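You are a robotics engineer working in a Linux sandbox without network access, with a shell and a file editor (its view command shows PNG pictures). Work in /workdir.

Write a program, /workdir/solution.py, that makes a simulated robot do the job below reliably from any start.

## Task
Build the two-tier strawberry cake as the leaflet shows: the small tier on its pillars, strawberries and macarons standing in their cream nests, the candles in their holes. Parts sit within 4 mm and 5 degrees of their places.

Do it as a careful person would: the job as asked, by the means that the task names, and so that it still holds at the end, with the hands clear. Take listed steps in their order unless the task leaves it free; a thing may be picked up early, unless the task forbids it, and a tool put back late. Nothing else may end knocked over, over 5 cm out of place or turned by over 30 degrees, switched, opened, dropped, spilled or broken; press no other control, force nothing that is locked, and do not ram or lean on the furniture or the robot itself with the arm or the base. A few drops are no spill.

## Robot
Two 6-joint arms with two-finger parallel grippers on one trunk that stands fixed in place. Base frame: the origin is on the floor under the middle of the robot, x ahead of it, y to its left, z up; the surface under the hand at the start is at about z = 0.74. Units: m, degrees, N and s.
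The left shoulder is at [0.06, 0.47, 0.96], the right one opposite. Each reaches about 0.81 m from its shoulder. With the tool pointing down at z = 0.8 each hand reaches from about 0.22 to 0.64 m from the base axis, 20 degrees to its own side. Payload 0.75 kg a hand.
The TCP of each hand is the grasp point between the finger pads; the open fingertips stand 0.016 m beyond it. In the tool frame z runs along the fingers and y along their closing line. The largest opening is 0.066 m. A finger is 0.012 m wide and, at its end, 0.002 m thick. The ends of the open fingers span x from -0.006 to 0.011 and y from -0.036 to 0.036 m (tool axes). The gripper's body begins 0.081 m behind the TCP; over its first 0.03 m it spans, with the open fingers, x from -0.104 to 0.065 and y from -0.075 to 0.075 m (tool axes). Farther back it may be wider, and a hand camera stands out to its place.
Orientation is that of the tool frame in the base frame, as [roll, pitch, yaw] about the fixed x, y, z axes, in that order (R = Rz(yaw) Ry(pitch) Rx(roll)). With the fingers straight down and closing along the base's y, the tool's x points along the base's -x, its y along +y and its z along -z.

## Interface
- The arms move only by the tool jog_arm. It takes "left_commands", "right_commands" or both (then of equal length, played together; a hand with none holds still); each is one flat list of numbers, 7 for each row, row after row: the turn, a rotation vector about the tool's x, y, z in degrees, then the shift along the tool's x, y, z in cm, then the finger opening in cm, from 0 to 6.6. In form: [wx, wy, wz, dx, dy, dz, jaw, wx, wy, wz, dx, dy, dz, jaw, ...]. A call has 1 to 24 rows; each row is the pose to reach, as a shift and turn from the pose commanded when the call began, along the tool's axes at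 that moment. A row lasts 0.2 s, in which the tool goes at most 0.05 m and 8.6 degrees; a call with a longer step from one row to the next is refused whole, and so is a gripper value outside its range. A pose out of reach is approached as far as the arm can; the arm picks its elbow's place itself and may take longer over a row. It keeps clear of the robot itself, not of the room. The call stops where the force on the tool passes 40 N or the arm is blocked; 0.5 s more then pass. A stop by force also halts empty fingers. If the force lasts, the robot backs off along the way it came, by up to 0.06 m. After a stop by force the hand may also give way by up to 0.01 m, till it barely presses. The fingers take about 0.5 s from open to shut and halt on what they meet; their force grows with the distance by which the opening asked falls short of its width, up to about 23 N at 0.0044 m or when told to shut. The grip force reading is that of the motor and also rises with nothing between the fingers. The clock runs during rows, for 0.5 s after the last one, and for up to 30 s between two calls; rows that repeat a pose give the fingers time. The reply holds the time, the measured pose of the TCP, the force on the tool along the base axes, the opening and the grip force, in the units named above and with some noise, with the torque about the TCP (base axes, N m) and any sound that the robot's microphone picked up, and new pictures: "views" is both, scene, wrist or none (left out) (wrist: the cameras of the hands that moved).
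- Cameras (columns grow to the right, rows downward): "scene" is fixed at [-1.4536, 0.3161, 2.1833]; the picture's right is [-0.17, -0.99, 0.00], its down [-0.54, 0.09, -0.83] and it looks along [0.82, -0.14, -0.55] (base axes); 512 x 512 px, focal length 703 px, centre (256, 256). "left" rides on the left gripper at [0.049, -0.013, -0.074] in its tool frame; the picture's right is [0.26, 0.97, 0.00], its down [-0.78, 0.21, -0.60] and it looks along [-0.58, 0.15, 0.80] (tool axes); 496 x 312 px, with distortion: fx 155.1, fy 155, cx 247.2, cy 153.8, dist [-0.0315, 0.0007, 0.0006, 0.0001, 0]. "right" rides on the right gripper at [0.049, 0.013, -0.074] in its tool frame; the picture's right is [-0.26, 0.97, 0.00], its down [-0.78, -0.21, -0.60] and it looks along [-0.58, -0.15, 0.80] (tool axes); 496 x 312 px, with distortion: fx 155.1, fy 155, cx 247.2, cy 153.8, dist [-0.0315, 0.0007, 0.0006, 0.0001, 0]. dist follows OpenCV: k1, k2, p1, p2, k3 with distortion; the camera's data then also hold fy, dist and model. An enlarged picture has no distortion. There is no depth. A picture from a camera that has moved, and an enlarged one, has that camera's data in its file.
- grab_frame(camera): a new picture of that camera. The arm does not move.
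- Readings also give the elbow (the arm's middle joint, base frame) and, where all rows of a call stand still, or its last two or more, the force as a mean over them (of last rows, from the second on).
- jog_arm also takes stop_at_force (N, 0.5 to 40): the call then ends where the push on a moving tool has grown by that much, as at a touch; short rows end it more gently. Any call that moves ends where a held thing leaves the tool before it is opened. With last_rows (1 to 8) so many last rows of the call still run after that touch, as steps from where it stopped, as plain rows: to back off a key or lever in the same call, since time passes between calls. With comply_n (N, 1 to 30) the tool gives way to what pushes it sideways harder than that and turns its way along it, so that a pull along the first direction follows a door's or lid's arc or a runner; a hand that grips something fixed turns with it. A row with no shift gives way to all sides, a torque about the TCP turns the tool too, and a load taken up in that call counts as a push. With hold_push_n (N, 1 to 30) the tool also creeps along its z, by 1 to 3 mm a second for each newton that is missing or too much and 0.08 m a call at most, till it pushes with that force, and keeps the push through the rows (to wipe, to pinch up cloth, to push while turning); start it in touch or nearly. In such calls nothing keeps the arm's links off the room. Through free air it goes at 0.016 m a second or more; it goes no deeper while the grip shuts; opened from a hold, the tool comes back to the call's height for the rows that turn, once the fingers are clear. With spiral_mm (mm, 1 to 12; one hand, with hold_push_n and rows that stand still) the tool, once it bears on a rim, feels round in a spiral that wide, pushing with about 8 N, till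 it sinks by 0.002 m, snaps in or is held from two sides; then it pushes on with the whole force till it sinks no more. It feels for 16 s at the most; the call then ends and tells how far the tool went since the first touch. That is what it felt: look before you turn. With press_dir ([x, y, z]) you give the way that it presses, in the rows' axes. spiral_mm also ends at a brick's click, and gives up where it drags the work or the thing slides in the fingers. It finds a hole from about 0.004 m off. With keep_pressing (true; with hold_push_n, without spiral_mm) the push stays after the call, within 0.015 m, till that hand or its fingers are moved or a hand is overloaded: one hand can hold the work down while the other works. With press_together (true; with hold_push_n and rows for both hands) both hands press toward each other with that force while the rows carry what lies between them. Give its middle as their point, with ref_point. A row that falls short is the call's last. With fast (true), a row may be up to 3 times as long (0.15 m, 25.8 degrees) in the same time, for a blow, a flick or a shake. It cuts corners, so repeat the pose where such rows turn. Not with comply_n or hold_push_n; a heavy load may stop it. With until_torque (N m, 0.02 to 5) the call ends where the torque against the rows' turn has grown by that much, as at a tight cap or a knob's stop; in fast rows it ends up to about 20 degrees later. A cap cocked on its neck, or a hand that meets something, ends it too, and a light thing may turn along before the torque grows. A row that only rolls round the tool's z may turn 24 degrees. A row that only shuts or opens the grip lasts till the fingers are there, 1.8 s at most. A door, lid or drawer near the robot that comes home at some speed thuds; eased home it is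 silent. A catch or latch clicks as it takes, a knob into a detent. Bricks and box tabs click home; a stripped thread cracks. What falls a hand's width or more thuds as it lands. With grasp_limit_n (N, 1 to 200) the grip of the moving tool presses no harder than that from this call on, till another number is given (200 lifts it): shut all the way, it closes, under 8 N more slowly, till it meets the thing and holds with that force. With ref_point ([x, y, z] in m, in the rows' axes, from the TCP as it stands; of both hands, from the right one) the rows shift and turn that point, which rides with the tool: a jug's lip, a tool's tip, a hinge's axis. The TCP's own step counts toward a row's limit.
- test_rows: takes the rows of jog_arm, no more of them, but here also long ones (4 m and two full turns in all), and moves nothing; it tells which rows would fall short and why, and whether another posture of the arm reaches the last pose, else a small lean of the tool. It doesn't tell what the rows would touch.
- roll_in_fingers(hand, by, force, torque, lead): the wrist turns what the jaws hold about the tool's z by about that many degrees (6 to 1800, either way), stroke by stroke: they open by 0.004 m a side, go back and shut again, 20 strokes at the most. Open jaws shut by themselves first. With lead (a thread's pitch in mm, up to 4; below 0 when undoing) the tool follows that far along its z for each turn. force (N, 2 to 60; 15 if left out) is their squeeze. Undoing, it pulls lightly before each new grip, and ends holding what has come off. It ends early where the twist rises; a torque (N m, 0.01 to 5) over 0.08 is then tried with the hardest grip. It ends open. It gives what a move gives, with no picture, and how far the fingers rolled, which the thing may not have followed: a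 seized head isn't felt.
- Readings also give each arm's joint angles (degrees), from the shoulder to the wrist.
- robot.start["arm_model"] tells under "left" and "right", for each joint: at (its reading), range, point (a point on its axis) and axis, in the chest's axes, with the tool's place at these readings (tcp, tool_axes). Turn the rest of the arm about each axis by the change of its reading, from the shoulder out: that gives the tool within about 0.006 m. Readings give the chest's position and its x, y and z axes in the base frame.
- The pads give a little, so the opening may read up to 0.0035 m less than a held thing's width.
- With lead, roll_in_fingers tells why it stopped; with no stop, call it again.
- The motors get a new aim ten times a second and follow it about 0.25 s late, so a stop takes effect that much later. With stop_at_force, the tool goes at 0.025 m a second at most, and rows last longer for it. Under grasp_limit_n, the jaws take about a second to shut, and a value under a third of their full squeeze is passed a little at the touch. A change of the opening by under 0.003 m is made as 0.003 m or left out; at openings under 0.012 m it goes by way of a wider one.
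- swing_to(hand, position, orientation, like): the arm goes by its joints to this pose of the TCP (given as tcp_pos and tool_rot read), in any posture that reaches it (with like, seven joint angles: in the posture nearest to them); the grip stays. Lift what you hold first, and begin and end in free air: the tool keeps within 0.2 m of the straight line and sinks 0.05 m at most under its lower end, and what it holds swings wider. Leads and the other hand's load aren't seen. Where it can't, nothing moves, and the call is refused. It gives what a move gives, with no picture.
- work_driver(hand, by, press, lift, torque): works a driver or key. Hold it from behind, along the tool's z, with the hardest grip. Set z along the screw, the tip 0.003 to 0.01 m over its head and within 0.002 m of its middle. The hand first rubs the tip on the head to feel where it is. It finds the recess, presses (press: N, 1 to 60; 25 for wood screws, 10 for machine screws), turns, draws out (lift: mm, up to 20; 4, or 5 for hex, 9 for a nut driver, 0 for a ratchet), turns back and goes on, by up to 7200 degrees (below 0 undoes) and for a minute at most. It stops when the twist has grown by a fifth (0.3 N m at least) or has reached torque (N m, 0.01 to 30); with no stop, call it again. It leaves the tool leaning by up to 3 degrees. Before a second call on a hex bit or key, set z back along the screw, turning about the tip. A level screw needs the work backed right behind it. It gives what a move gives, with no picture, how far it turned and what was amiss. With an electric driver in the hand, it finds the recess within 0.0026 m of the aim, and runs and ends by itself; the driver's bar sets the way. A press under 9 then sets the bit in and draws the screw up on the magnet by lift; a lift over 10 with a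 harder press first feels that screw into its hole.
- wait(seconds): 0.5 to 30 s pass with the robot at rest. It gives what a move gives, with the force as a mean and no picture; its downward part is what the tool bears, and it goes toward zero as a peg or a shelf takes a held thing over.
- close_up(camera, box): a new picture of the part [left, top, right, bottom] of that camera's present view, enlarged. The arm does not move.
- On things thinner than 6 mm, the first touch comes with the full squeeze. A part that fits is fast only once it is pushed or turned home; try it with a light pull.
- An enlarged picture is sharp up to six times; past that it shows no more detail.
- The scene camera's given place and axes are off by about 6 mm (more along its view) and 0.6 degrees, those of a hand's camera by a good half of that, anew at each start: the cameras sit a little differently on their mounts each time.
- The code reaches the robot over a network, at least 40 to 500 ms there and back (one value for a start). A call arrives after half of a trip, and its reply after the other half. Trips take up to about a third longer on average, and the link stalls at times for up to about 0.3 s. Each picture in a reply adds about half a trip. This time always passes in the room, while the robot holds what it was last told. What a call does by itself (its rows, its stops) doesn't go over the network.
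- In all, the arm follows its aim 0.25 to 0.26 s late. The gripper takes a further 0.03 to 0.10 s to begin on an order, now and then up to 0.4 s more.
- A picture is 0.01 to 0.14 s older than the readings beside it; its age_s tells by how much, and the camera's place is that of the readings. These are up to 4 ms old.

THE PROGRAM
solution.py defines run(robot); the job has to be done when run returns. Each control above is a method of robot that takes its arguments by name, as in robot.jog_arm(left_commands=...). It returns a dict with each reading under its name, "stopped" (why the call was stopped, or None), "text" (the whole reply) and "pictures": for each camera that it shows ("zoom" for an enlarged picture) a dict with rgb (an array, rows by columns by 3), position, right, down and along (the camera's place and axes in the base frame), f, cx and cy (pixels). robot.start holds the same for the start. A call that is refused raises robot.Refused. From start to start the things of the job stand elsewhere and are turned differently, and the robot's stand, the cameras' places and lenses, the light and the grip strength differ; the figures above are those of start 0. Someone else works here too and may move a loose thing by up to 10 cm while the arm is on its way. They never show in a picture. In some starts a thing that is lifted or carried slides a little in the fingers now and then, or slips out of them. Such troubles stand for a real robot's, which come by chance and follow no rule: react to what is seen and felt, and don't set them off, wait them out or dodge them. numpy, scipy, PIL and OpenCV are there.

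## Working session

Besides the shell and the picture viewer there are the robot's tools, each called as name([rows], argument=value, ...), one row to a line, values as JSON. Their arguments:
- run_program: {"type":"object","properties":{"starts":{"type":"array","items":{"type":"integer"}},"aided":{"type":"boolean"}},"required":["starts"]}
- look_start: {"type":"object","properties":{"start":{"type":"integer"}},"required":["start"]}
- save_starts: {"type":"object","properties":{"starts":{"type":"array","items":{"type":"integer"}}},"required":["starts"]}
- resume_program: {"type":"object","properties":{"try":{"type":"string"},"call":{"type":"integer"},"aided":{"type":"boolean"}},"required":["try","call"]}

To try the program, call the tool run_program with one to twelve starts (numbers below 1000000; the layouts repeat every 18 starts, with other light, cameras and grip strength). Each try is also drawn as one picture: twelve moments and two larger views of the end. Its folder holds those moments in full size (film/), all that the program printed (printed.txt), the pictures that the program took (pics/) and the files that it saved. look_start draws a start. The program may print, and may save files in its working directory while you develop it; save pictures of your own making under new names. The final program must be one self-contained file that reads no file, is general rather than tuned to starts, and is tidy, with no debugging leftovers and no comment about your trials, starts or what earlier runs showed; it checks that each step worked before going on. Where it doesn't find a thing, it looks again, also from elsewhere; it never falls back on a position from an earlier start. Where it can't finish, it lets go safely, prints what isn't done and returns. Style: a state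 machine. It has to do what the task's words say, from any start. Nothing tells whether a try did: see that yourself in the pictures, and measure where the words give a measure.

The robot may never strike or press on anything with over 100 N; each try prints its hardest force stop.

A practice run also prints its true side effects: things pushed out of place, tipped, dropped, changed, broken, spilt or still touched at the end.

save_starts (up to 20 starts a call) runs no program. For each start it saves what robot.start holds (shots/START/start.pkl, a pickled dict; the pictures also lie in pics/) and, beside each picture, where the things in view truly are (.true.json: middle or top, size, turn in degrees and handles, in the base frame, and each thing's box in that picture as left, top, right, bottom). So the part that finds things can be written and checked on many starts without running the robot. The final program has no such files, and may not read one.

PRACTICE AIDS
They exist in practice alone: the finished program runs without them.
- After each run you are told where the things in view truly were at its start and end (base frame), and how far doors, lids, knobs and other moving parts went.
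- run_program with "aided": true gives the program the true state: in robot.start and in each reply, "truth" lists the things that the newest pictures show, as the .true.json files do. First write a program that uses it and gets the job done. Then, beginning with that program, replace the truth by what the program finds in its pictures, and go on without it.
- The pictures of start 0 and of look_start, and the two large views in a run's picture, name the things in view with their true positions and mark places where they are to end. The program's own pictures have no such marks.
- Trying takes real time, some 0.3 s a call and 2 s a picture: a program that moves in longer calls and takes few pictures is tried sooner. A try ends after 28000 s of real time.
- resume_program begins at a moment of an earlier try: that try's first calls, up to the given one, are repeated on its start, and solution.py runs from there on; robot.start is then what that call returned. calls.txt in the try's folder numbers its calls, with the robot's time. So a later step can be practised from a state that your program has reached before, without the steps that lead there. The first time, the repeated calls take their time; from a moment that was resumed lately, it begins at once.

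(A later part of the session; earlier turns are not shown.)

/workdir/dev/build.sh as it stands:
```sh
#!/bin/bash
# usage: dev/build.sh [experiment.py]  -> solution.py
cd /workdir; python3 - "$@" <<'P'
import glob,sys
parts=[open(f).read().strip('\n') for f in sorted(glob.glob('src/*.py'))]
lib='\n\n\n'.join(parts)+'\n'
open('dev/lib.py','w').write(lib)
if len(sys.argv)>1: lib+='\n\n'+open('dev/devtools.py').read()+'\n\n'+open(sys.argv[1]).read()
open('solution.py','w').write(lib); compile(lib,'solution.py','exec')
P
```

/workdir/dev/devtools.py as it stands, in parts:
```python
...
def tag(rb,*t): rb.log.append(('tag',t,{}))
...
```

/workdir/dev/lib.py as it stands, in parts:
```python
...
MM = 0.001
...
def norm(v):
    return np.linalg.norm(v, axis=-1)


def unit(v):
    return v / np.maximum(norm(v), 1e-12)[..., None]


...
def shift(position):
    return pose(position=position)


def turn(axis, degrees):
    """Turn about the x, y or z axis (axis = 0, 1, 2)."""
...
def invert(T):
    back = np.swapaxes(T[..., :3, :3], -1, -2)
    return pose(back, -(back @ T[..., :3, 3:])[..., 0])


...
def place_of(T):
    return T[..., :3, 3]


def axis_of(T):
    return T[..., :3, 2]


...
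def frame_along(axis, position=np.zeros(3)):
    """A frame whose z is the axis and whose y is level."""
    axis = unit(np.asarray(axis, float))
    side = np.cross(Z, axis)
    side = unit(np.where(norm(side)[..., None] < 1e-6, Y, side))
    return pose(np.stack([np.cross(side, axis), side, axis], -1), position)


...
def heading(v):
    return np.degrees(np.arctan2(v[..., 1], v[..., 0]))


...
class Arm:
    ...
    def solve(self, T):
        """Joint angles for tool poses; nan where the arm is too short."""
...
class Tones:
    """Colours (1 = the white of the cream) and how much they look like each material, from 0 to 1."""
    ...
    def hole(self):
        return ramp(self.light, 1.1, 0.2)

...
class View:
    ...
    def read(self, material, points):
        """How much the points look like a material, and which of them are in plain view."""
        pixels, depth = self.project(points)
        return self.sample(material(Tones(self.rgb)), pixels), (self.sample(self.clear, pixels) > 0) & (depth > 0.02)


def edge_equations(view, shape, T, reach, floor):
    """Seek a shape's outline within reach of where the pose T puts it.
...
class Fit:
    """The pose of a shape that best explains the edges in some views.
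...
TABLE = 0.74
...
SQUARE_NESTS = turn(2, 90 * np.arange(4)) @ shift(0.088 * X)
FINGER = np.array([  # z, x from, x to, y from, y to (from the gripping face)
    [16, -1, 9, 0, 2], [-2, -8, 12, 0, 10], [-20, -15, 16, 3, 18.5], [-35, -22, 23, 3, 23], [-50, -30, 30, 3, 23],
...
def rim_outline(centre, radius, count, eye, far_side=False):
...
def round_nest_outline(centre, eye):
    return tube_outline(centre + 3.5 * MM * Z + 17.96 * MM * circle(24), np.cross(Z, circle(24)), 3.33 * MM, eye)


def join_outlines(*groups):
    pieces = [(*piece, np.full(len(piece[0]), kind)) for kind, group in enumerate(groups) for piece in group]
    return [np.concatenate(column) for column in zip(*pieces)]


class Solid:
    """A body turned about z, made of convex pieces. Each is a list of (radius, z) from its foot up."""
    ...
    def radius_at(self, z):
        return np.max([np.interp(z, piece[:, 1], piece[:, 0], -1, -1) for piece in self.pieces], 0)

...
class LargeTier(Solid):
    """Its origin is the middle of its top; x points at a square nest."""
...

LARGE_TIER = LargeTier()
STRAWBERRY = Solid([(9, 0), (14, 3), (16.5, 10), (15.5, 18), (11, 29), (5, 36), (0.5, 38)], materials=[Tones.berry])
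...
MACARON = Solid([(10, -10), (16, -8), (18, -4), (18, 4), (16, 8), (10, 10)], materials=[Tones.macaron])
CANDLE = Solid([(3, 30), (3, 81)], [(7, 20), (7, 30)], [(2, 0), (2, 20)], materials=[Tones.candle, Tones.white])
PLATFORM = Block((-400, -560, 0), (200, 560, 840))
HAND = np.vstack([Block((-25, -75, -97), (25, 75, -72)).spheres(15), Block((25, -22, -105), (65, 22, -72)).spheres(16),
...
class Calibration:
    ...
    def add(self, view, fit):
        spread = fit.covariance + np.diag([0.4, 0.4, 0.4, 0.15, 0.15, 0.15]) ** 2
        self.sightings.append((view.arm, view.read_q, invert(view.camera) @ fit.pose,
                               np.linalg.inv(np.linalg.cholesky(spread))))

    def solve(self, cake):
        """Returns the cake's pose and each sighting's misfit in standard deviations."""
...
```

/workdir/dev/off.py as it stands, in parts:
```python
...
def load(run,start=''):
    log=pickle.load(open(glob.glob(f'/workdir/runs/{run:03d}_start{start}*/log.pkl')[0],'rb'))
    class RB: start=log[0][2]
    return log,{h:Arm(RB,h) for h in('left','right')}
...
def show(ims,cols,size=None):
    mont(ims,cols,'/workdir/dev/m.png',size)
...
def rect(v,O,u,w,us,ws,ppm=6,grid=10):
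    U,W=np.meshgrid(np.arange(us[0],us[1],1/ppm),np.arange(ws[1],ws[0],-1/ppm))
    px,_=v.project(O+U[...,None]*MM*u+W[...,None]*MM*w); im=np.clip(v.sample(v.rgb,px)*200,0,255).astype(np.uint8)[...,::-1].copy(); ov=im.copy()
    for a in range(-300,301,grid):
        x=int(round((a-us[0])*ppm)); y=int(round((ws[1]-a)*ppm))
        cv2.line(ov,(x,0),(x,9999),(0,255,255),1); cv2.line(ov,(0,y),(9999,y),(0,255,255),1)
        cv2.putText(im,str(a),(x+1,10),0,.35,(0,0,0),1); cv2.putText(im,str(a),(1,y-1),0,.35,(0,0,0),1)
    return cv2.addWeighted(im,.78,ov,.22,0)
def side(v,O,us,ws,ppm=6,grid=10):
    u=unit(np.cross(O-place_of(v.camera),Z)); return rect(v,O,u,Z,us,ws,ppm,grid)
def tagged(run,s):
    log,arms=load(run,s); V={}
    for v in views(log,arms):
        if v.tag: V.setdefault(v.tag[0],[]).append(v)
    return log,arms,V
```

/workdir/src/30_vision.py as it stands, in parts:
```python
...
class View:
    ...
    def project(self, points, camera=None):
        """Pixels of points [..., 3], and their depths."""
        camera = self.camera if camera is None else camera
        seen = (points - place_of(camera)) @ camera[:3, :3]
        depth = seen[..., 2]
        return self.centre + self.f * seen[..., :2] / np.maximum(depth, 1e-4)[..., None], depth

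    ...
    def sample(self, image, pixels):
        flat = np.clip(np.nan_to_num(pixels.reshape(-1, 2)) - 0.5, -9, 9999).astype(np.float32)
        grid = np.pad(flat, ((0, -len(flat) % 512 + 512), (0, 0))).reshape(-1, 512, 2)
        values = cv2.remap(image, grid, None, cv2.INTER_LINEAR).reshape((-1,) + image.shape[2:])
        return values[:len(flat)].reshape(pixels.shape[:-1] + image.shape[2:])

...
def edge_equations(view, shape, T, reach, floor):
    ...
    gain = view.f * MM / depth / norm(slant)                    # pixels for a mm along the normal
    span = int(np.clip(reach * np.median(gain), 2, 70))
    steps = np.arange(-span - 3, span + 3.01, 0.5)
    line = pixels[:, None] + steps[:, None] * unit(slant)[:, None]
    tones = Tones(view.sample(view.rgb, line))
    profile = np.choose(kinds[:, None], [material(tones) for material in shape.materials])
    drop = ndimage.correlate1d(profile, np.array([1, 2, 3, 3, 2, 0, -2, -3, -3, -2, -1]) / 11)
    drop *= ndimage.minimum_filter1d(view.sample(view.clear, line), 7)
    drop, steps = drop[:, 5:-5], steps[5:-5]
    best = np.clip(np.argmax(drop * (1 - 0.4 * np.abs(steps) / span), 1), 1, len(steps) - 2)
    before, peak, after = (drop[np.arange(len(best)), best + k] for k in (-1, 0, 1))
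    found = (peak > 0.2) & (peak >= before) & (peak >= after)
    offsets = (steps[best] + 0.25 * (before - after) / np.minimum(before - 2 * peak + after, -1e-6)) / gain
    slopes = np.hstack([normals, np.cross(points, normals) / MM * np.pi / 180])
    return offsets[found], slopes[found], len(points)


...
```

View /workdir/dev/m.png

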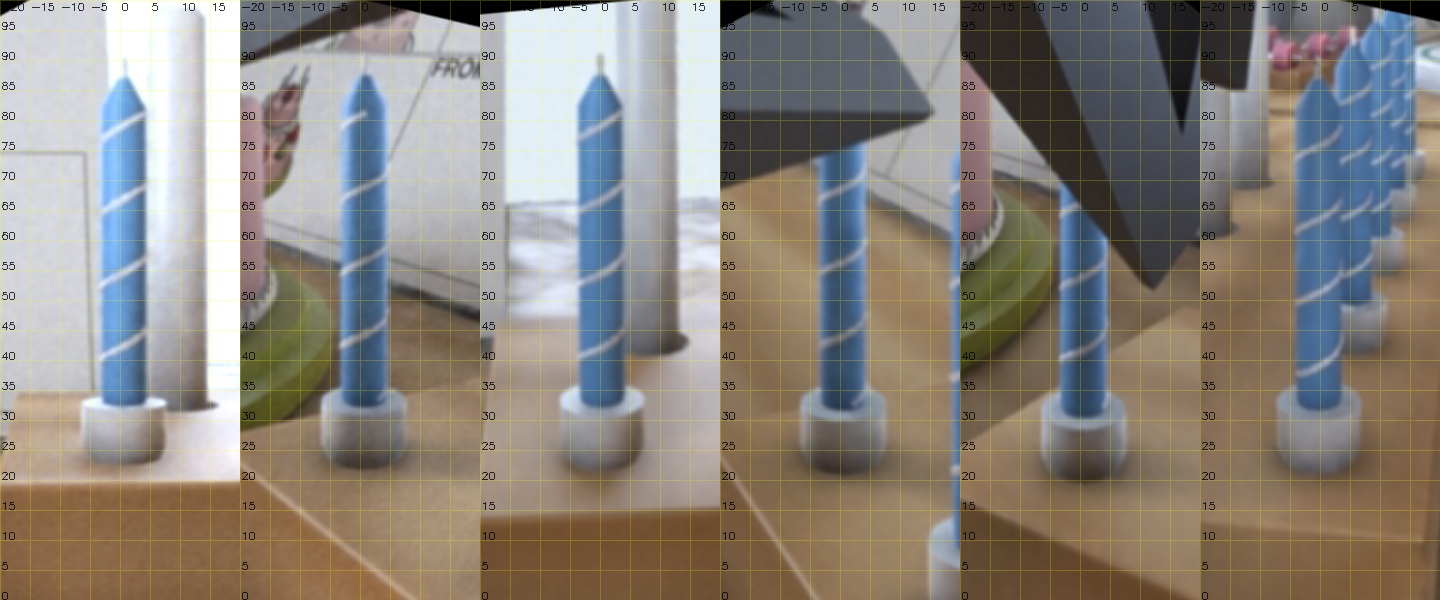

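```bash
cd /workdir; cat > dev/t.py <<'E'
from off import *
ims=[]; im2=[]
for s in (1,9):
    log,arms,V=tagged(25,s)
    vs=V['strawb']; p=vs[0].tag[1]
    f=Fit(STRAWBERRY,shift([p[0],p[1],.74]),vs,(5,5,.01,.01,.01,.01)); O=place_of(f.pose); print(f.support,(O-p)*1000)
    for v in sorted(vs,key=lambda v:v.camera[2,3])[:1]: ims.append(side(v,O,(-25,25),(-8,47),7,5))
    vs=V['macaron']; p=vs[0].tag[1]; mt=[t for n,k,r in log for t in r.get('truth',[]) if 'macaron' in t['name'] and 'holder' not in t['name']]
    P=np.unique(np.array([t['centre'] for t in mt]),axis=0); ax=unit(P[-1]-P[0])
    f=Fit(MACARON,frame_along(ax,p),vs,(3,3,3,5,5,.01),floor=.756); O=place_of(f.pose); print(f.support,(O-p)*1000,axis_of(f.pose),ax)
    v=min(vs,key=lambda v:v.camera[2,3]); O0=O*[1,1,0]+TABLE*Z
    ims.append(side(v,O0,(-25,25),(-8,47),7,5))
    v=max(vs,key=lambda v:v.camera[2,3]); im2.append(rect(v,O0+.012*Z,ax,np.cross(Z,ax),(-45,45),(-45,45),4.3,5))
    if s==1: im2.append(rect(v,O,ax,np.cross(Z,ax),(-22,22),(-22,22),8.7,5))
v=vs[3]; im2.append(rect(v,O0+.012*Z,ax,np.cross(Z,ax),(-45,45),(-45,45),4.3,5))
show(ims+im2,4)
E
python3 dev/t.py
```

```text
0.24722222222222223 [  3.18   2.36 -19.  ]
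0.3879781420765027 [ 3.2   0.37 -0.22] [-0.02 -1.    0.01] [ 0.03 -1.    0.  ]
0.23595505617977527 [ -0.67  -0.89 -19.  ]
0.2995169082125604 [-1.13  1.03  1.34] [0.04 1.   0.  ] [0.02 1.   0.  ]
```

View /workdir/dev/m.png

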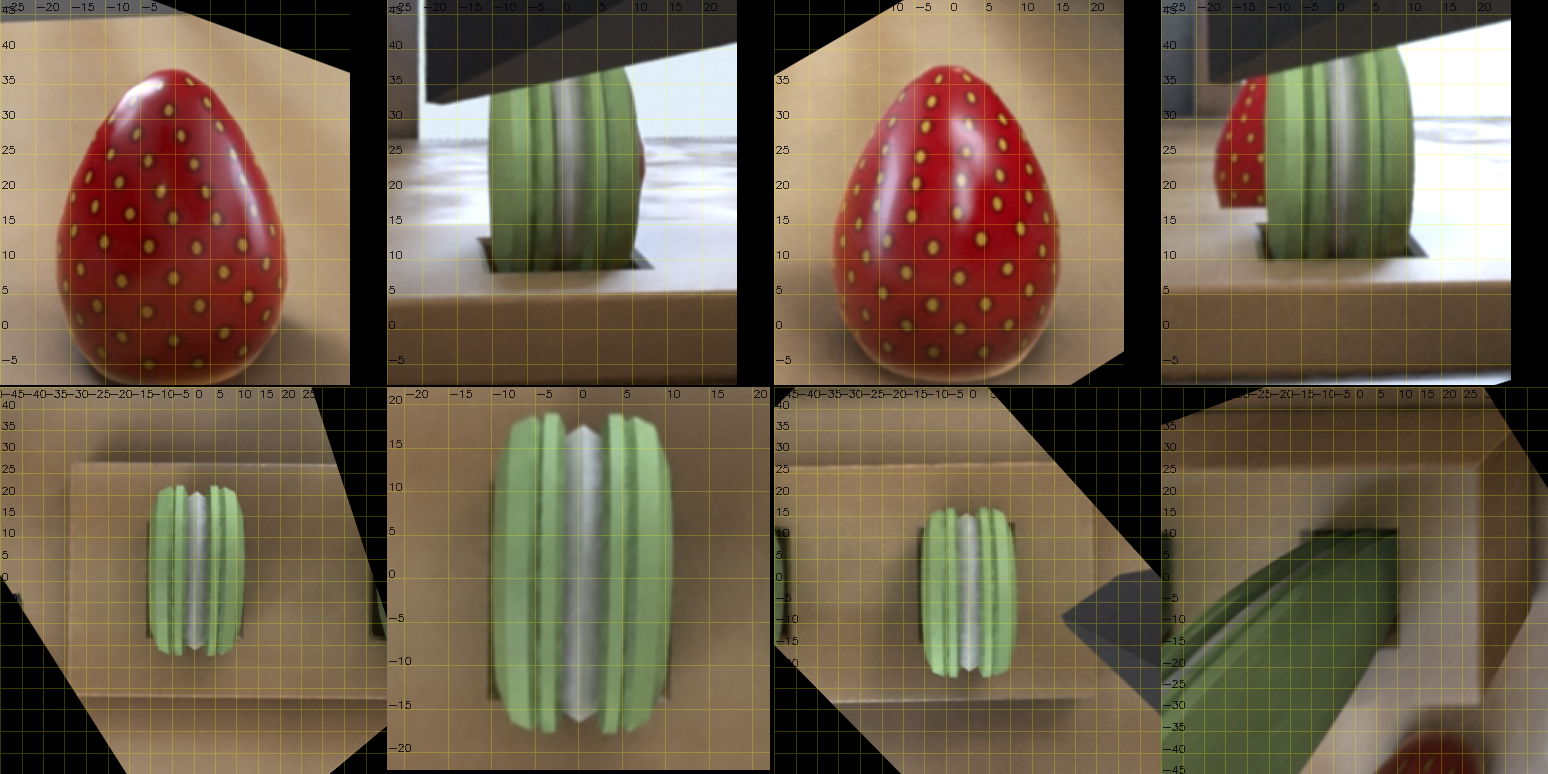

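```bash
cd /workdir; python3 - <<'P'
p='src/40_shapes.py'; s=open(p).read()
a=s.index("LARGE_TIER = LargeTier()"); b=s.index("PLATFORM =")
s=s[:a]+'''class SmallTier(Solid):
    """Its origin is the middle of its top; x points at a handle and y at a candle's hole."""

    def __init__(self):
        super().__init__([(67, -60), (67, -46)], [(61, -46), (61, -39)], [(55, -39), (55, 0)], [(21.5, 0), (21.5, 7)],
                         materials=(Tones.cream, Tones.hole, Tones.icing))

    def outline(self, eye):
        holes = [rim_outline(centre - 1.3 * MM * Z, 3.1 * MM, 12, eye) for centre in place_of(CANDLE_HOLES)]
        return join_outlines([round_nest_outline(np.zeros(3), eye)], holes,
                             [rim_outline(-0.5 * MM * Z, 54 * MM, 70, eye, far_side=True)])


LARGE_TIER, SMALL_TIER = LargeTier(), SmallTier()
STRAWBERRY = Solid([(11, 0), (14.5, 3), (16.2, 8), (16.2, 13), (14.6, 20), (11.5, 27), (7.2, 33), (3.5, 36.5), (0.5, 37.7)],
                   materials=[Tones.berry])
PILLAR = Solid([(7, 0), (7, 104)], materials=[Tones.white])
MACARON = Solid([(3, -10), (10, -9.5), (16, -8.2), (17.7, -6), (18, -4.4), (18, 4.4), (17.7, 6), (16, 8.2), (10, 9.5), (3, 10)],
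                materials=[Tones.macaron])
CANDLE = Solid([(3.8, 9), (3.8, 58), (1, 63)], [(7, 0), (7, 9)], [(2.5, -16), (2.5, 0)], materials=[Tones.candle, Tones.white])
'''+s[b:]
s=s.replace("FINGER = np.array","CANDLE_HOLES = turn(2, 90 + 72 * np.arange(5)) @ shift(0.042 * X)\nFINGER = np.array")
open(p,'w').write(s)
P
dev/build.sh; cat > dev/t.py <<'E'
from off import *
import lib
ims=[]; DATA={s:tagged(25,s) for s in (1,6,9)}
zs=np.array([0,1.5,4,8,12,16,20,24,28,32,35,37,37.8]); r=STRAWBERRY.radius_at(zs*MM)/MM; r[-1]=.5
for it in range(5):
    S=Solid(list(zip(r,zs)),materials=[Tones.berry]); A=[];B=[]; sup=[]
    for s,(log,arms,V) in DATA.items():
        vs=V['strawb']; p=vs[0].tag[1]; f=Fit(S,shift([p[0],p[1],.74]),vs,(5,5,.01,.01,.01,.01)); sup.append(f.support)
        for v in vs:
            g=Fit(S,f.pose,[v],(.5,.5,.5,.01,.01,.01),reach=2,slop=(.01,.01)); o,J,n=edge_equations(v,S,g.pose,1.5,0)
            pts,nn,_=S.outline(place_of(invert(g.pose)@v.camera)); idx=[np.argmin(norm(nn-j[:3])+norm(np.cross(pts,nn)/MM*np.pi/180-j[3:])) for j in J]
            for k,oo in zip(idx,o):
                if abs(oo)<1.2: A.append(np.array([np.interp(pts[k,2]/MM,zs,e) for e in np.eye(len(zs))])*norm(nn[k,:2])); B.append(oo)
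    A=np.array(A);B=np.array(B); r=r+np.linalg.solve(A.T@A+2*np.eye(len(zs)),A.T@B); r[-1]=.5
print(list(zip(r.round(1).tolist(),zs.tolist())),sup,B.std(),len(B))
for s,(log,arms,V) in DATA.items():
    vs=V['small']; p=vs[0].tag[1]; yaw=[t for n,k,r in log for t in r.get('truth',[]) if 'small' in t['name']][0]['yaw']
    if s==9: continue
    f=Fit(SMALL_TIER,shift([p[0],p[1],.8])@turn(2,yaw),[v for v in vs if v.camera[2,3]>.86],(5,5,5,.01,.01,5)); T=f.pose; print(f.support,f.matched,f.shown,(place_of(T)-p)*1000,T[2,3],heading(T[:3,0])-yaw)
    v=min(vs,key=lambda v:v.camera[2,3]); O=place_of(T)*[1,1,0]+TABLE*Z
    ims.append(rect(v,O,T[:3,0],Z,(-95,95),(-10,75),4,10)); print(unit(place_of(invert(T)@v.camera)))
    if s==6:
        v=vs[-1]; ims.append(rect(v,place_of(T),T[:3,0],T[:3,1],(-95,95),(-60,60),4,10)); ims.append(rect(v,O+.012*Z,T[:3,0],T[:3,1],(-95,95),(-60,60),4,10))
show(ims,2)
E
python3 dev/t.py
```

```text
[(11.5, 0.0), (12.3, 1.5), (14.2, 4.0), (15.4, 8.0), (15.7, 12.0), (15.2, 16.0), (13.9, 20.0), (12.2, 24.0), (10.3, 28.0), (7.5, 32.0), (4.9, 35.0), (1.5, 37.0), (0.5, 37.8)] [np.float64(0.2664756446991404), np.float64(0.2680722891566265), np.float64(0.2898550724637681)] 0.43887143280971064 552
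0.2625 [27. 36. 21.] [ 74. 146. 100.] [-2.29  0.85 27.56] 0.8015610801946698 -0.43792534101442016
[ 0.05 -1.    0.05]
0.22591362126245848 [20. 16. 32.] [ 71.  89. 141.] [-1.82 -0.13 27.28] 0.8012816457995382 0.33218413433456817
[ 0.18 -0.97  0.14]
```

View /workdir/dev/m.png

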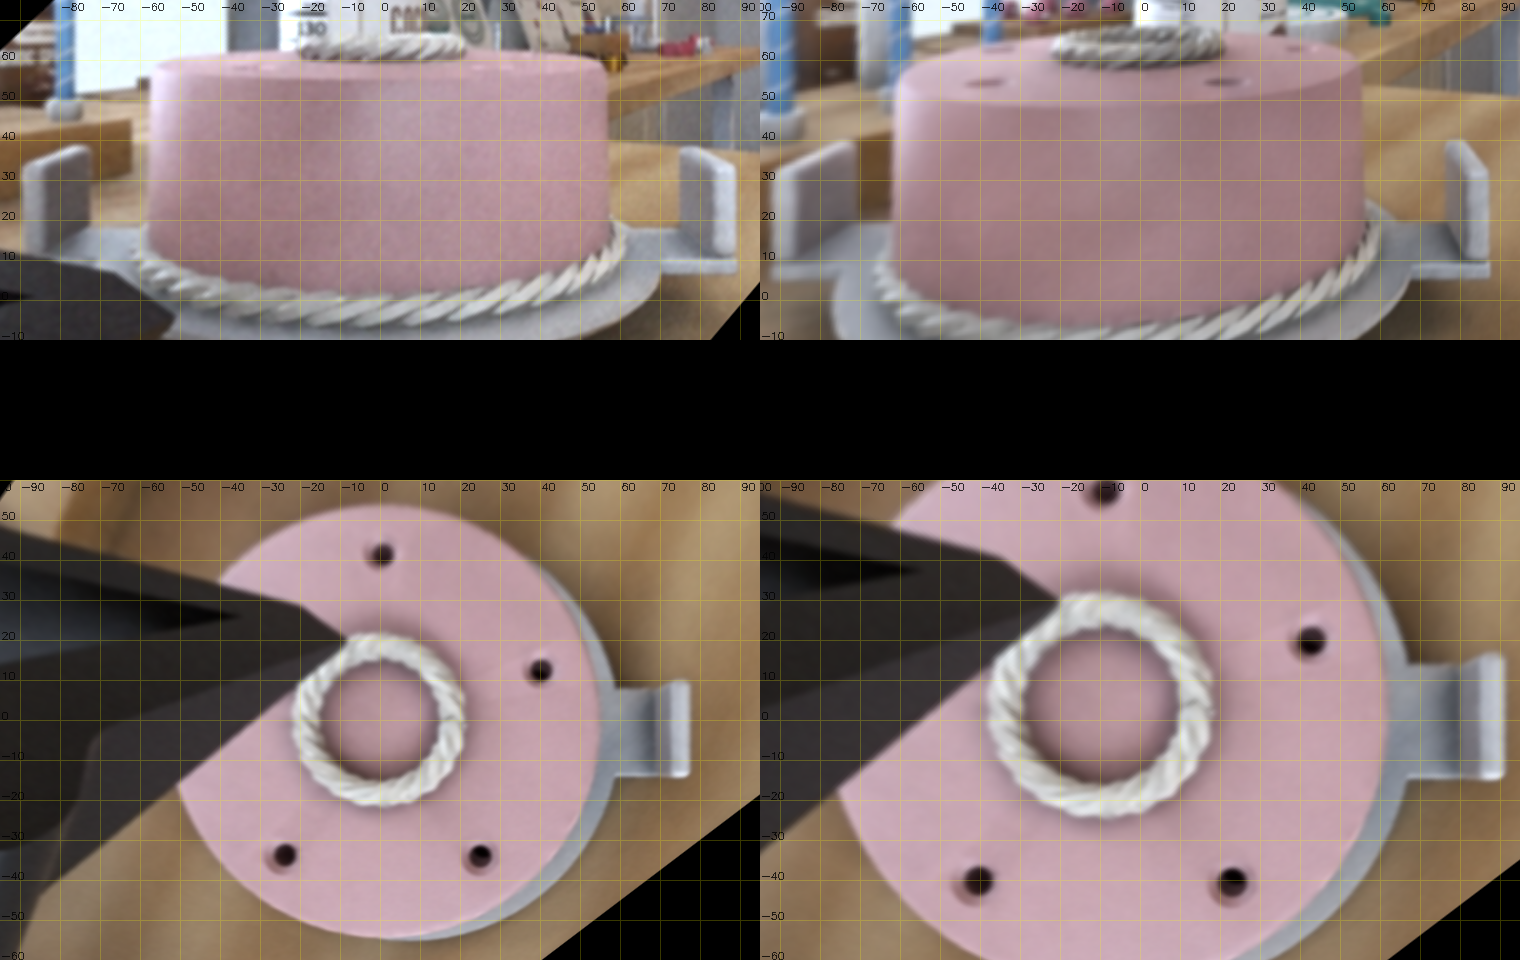

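```bash
cd /workdir; python3 - <<'P'
p='src/30_vision.py'; s=open(p).read()
a=s.index("    drop, steps = drop[:, 5:-5]"); b=s.index("    offsets = (steps[best]")
s=s[:a]+'''    peaks = (drop == ndimage.maximum_filter1d(drop, 3)) * drop * (np.abs(steps) <= span) * (1 - 0.4 * np.abs(steps) / span)
    best = np.clip(np.argmax(peaks, 1), 1, len(steps) - 2)
    before, peak, after = (drop[np.arange(len(best)), best + k] for k in (-1, 0, 1))
    found = (peak > 0.2) & (peaks.max(1) > 0)
'''+s[b:]
open(p,'w').write(s)
P
dev/build.sh; python3 dev/t.py; cat > dev/t3.py <<'E'
from off import *
ims=[]
for s in (1,6,9):
    log,arms,V=tagged(25,s); vs=V['survey']
    x,y=np.meshgrid(np.arange(.9,.1,-.002),np.arange(.7,-.7,-.002),indexing='ij'); P=np.stack([x,y,0*x+TABLE],-1); C=[]
    for v in vs:
        px,d=v.project(P); c=v.sample(v.rgb,px); c[(v.sample(v.clear,px)==0)|(d<.05)]=np.nan; C.append(c)
    C=np.array(C); M=np.nan_to_num(np.nanmedian(C,0)); ims.append(np.clip(M*200,0,255).astype(np.uint8)[...,::-1].copy())
n=np.isfinite(C[...,0]).sum(0); ims.append(cv2.applyColorMap(np.clip(n*25,0,255).astype(np.uint8),cv2.COLORMAP_JET))
show(ims,2)
E
python3 dev/t3.py 2>/dev/null
```

```text
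[(11.4, 0.0), (12.6, 1.5), (14.2, 4.0), (15.4, 8.0), (15.7, 12.0), (15.1, 16.0), (13.9, 20.0), (12.3, 24.0), (10.3, 28.0), (7.6, 32.0), (5.0, 35.0), (1.7, 37.0), (0.5, 37.8)] [np.float64(0.6810344827586207), np.float64(0.7018072289156626), np.float64(0.752906976744186)] 0.4306165231179211 899
0.8416149068322981 [ 62. 120.  89.] [ 75. 146. 101.] [-2.38  0.61 27.43] 0.8014293188081465 -0.667263243344081
[ 0.05 -1.    0.05]
0.8504983388704319 [ 64.  57. 135.] [ 71.  89. 141.] [-2.14  0.04 27.58] 0.8015844450403896 0.27718303356706997
[ 0.18 -0.97  0.14]
```

View /workdir/dev/m.png

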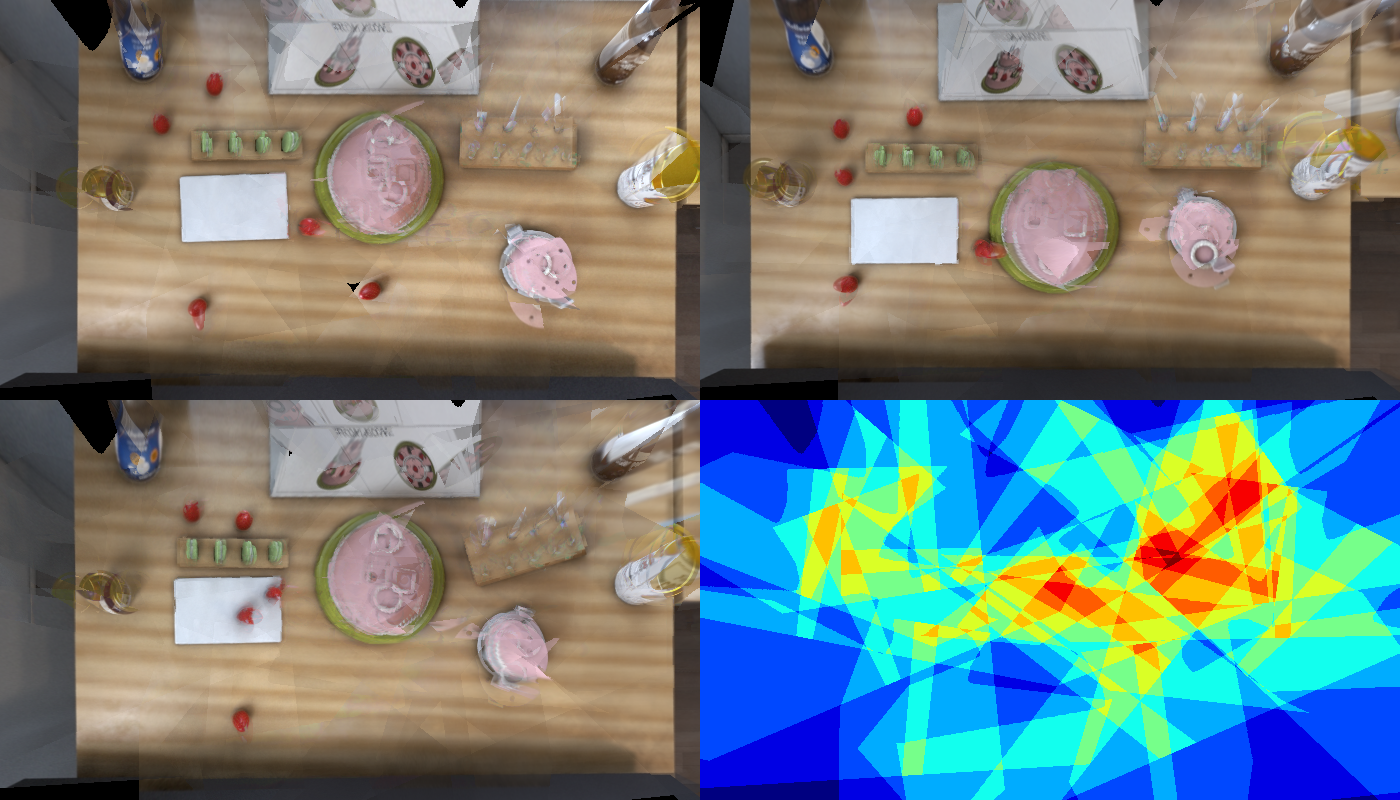

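```bash
cd /workdir; python3 - <<'P'
import re
p='src/40_shapes.py'; s=open(p).read()
s=re.sub(r"STRAWBERRY = Solid\(.*?\n.*?\n","STRAWBERRY = Solid([(11.4, 0), (14.2, 4), (15.4, 8), (15.7, 12), (15.1, 16), (13.9, 20), (12.3, 24), (10.3, 28),\n                    (7.6, 32), (5, 35), (1.5, 37.3)], materials=[Tones.berry])\n",s,1)
open(p,'w').write(s)
P
dev/build.sh; cat > dev/t3.py <<'E'
from off import *
import json
N={}
for f in glob.glob('shots/*/pics/*.true.json'):
    d=json.load(open(f)); d=d if isinstance(d,list) else d.get('things',d)
    for t in d: N.setdefault(t['name'],set()).add((tuple(t['centre']),tuple(t['size'])))
for k,v in N.items():
    c=np.array([x[0] for x in v]); print(k,len(v),c.min(0),c.max(0),list(v)[0][1])
ims=[];ch=[]
for s in (1,6,9):
    log,arms,V=tagged(25,s); vs=V['survey']; p=np.array([.53,.5,.77])
    good=[v for v in vs if v.read(Tones.white,p[None])[1][0]]
    for v in sorted(good,key=lambda v:norm(v.project(p)[0]-[248,156]))[:2]:
        u=v.project(p)[0]; c=cv2.getRectSubPix(v.rgb,(150,150),tuple(u)); t=Tones(c); ims.append(np.clip(c*200,0,255).astype(np.uint8)[...,::-1].copy())
        ch.append(np.clip(np.stack([128+t.blue*400,128+0*t.red,128+t.red*400],-1),0,255).astype(np.uint8))
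    for v in vs[::3]:
        P=np.array([[.35,0.15,.74],[.3,-.15,.74],[.4,.4,.74],[.22,0.1,.74],[.7,-.3,.74],[.6,.45,.74]]); px,_=v.project(P); t=Tones(v.sample(v.rgb,px)); ok=v.read(Tones.white,P)[1]
        if ok.any() and s!=6: print(v.arm.name[0],np.c_[t.red,t.blue,t.light][ok].round(2).tolist())
show(ims+ch,6,250)
E
python3 dev/t3.py
```

```text
large cake tier 17 [ 0.38 -0.1   0.78] [0.56 0.06 0.78] (0.26, 0.26, 0.082)
small cake tier 18 [ 0.35 -0.42  0.77] [ 0.44 -0.23  0.77] (0.168, 0.134, 0.068)
cake pillar 71 [ 0.56 -0.5   0.8 ] [ 0.67 -0.16  0.8 ] (0.014, 0.014, 0.104)
birthday candle 77 [ 0.51 -0.51  0.79] [ 0.62 -0.14  0.79] (0.014, 0.014, 0.081)
hulled strawberry 88 [ 0.26 -0.19  0.75] [0.76 0.51 0.77] (0.033, 0.033, 0.038)
pistachio macaron 15 [0.57 0.14 0.76] [0.61 0.32 0.76] (0.036, 0.036, 0.02)
cocoa tin 1 [ 0.53 -0.57  0.8 ] [ 0.53 -0.57  0.8 ] (0.086, 0.086, 0.128)
r [[0.029999999329447746, -0.03999999910593033, 0.8199999928474426]]
l [[0.07000000029802322, -0.07999999821186066, 0.5099999904632568]]
l [[0.05999999865889549, -0.07999999821186066, 0.5]]
l [[0.05000000074505806, -0.07999999821186066, 0.8999999761581421], [0.07999999821186066, -0.09000000357627869, 0.6100000143051147]]
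l [[0.05999999865889549, -0.07000000029802322, 0.5]]
r [[-0.009999999776482582, 0.019999999552965164, 1.0199999809265137]]
l [[0.05000000074505806, -0.07000000029802322, 0.5]]
l [[0.05999999865889549, -0.07999999821186066, 0.550000011920929]]
l [[0.05000000074505806, -0.07999999821186066, 0.8899999856948853]]
l [[0.05000000074505806, -0.07000000029802322, 0.5699999928474426]]<stdin>:3: DeprecationWarning: 'count' is passed as positional argument
```

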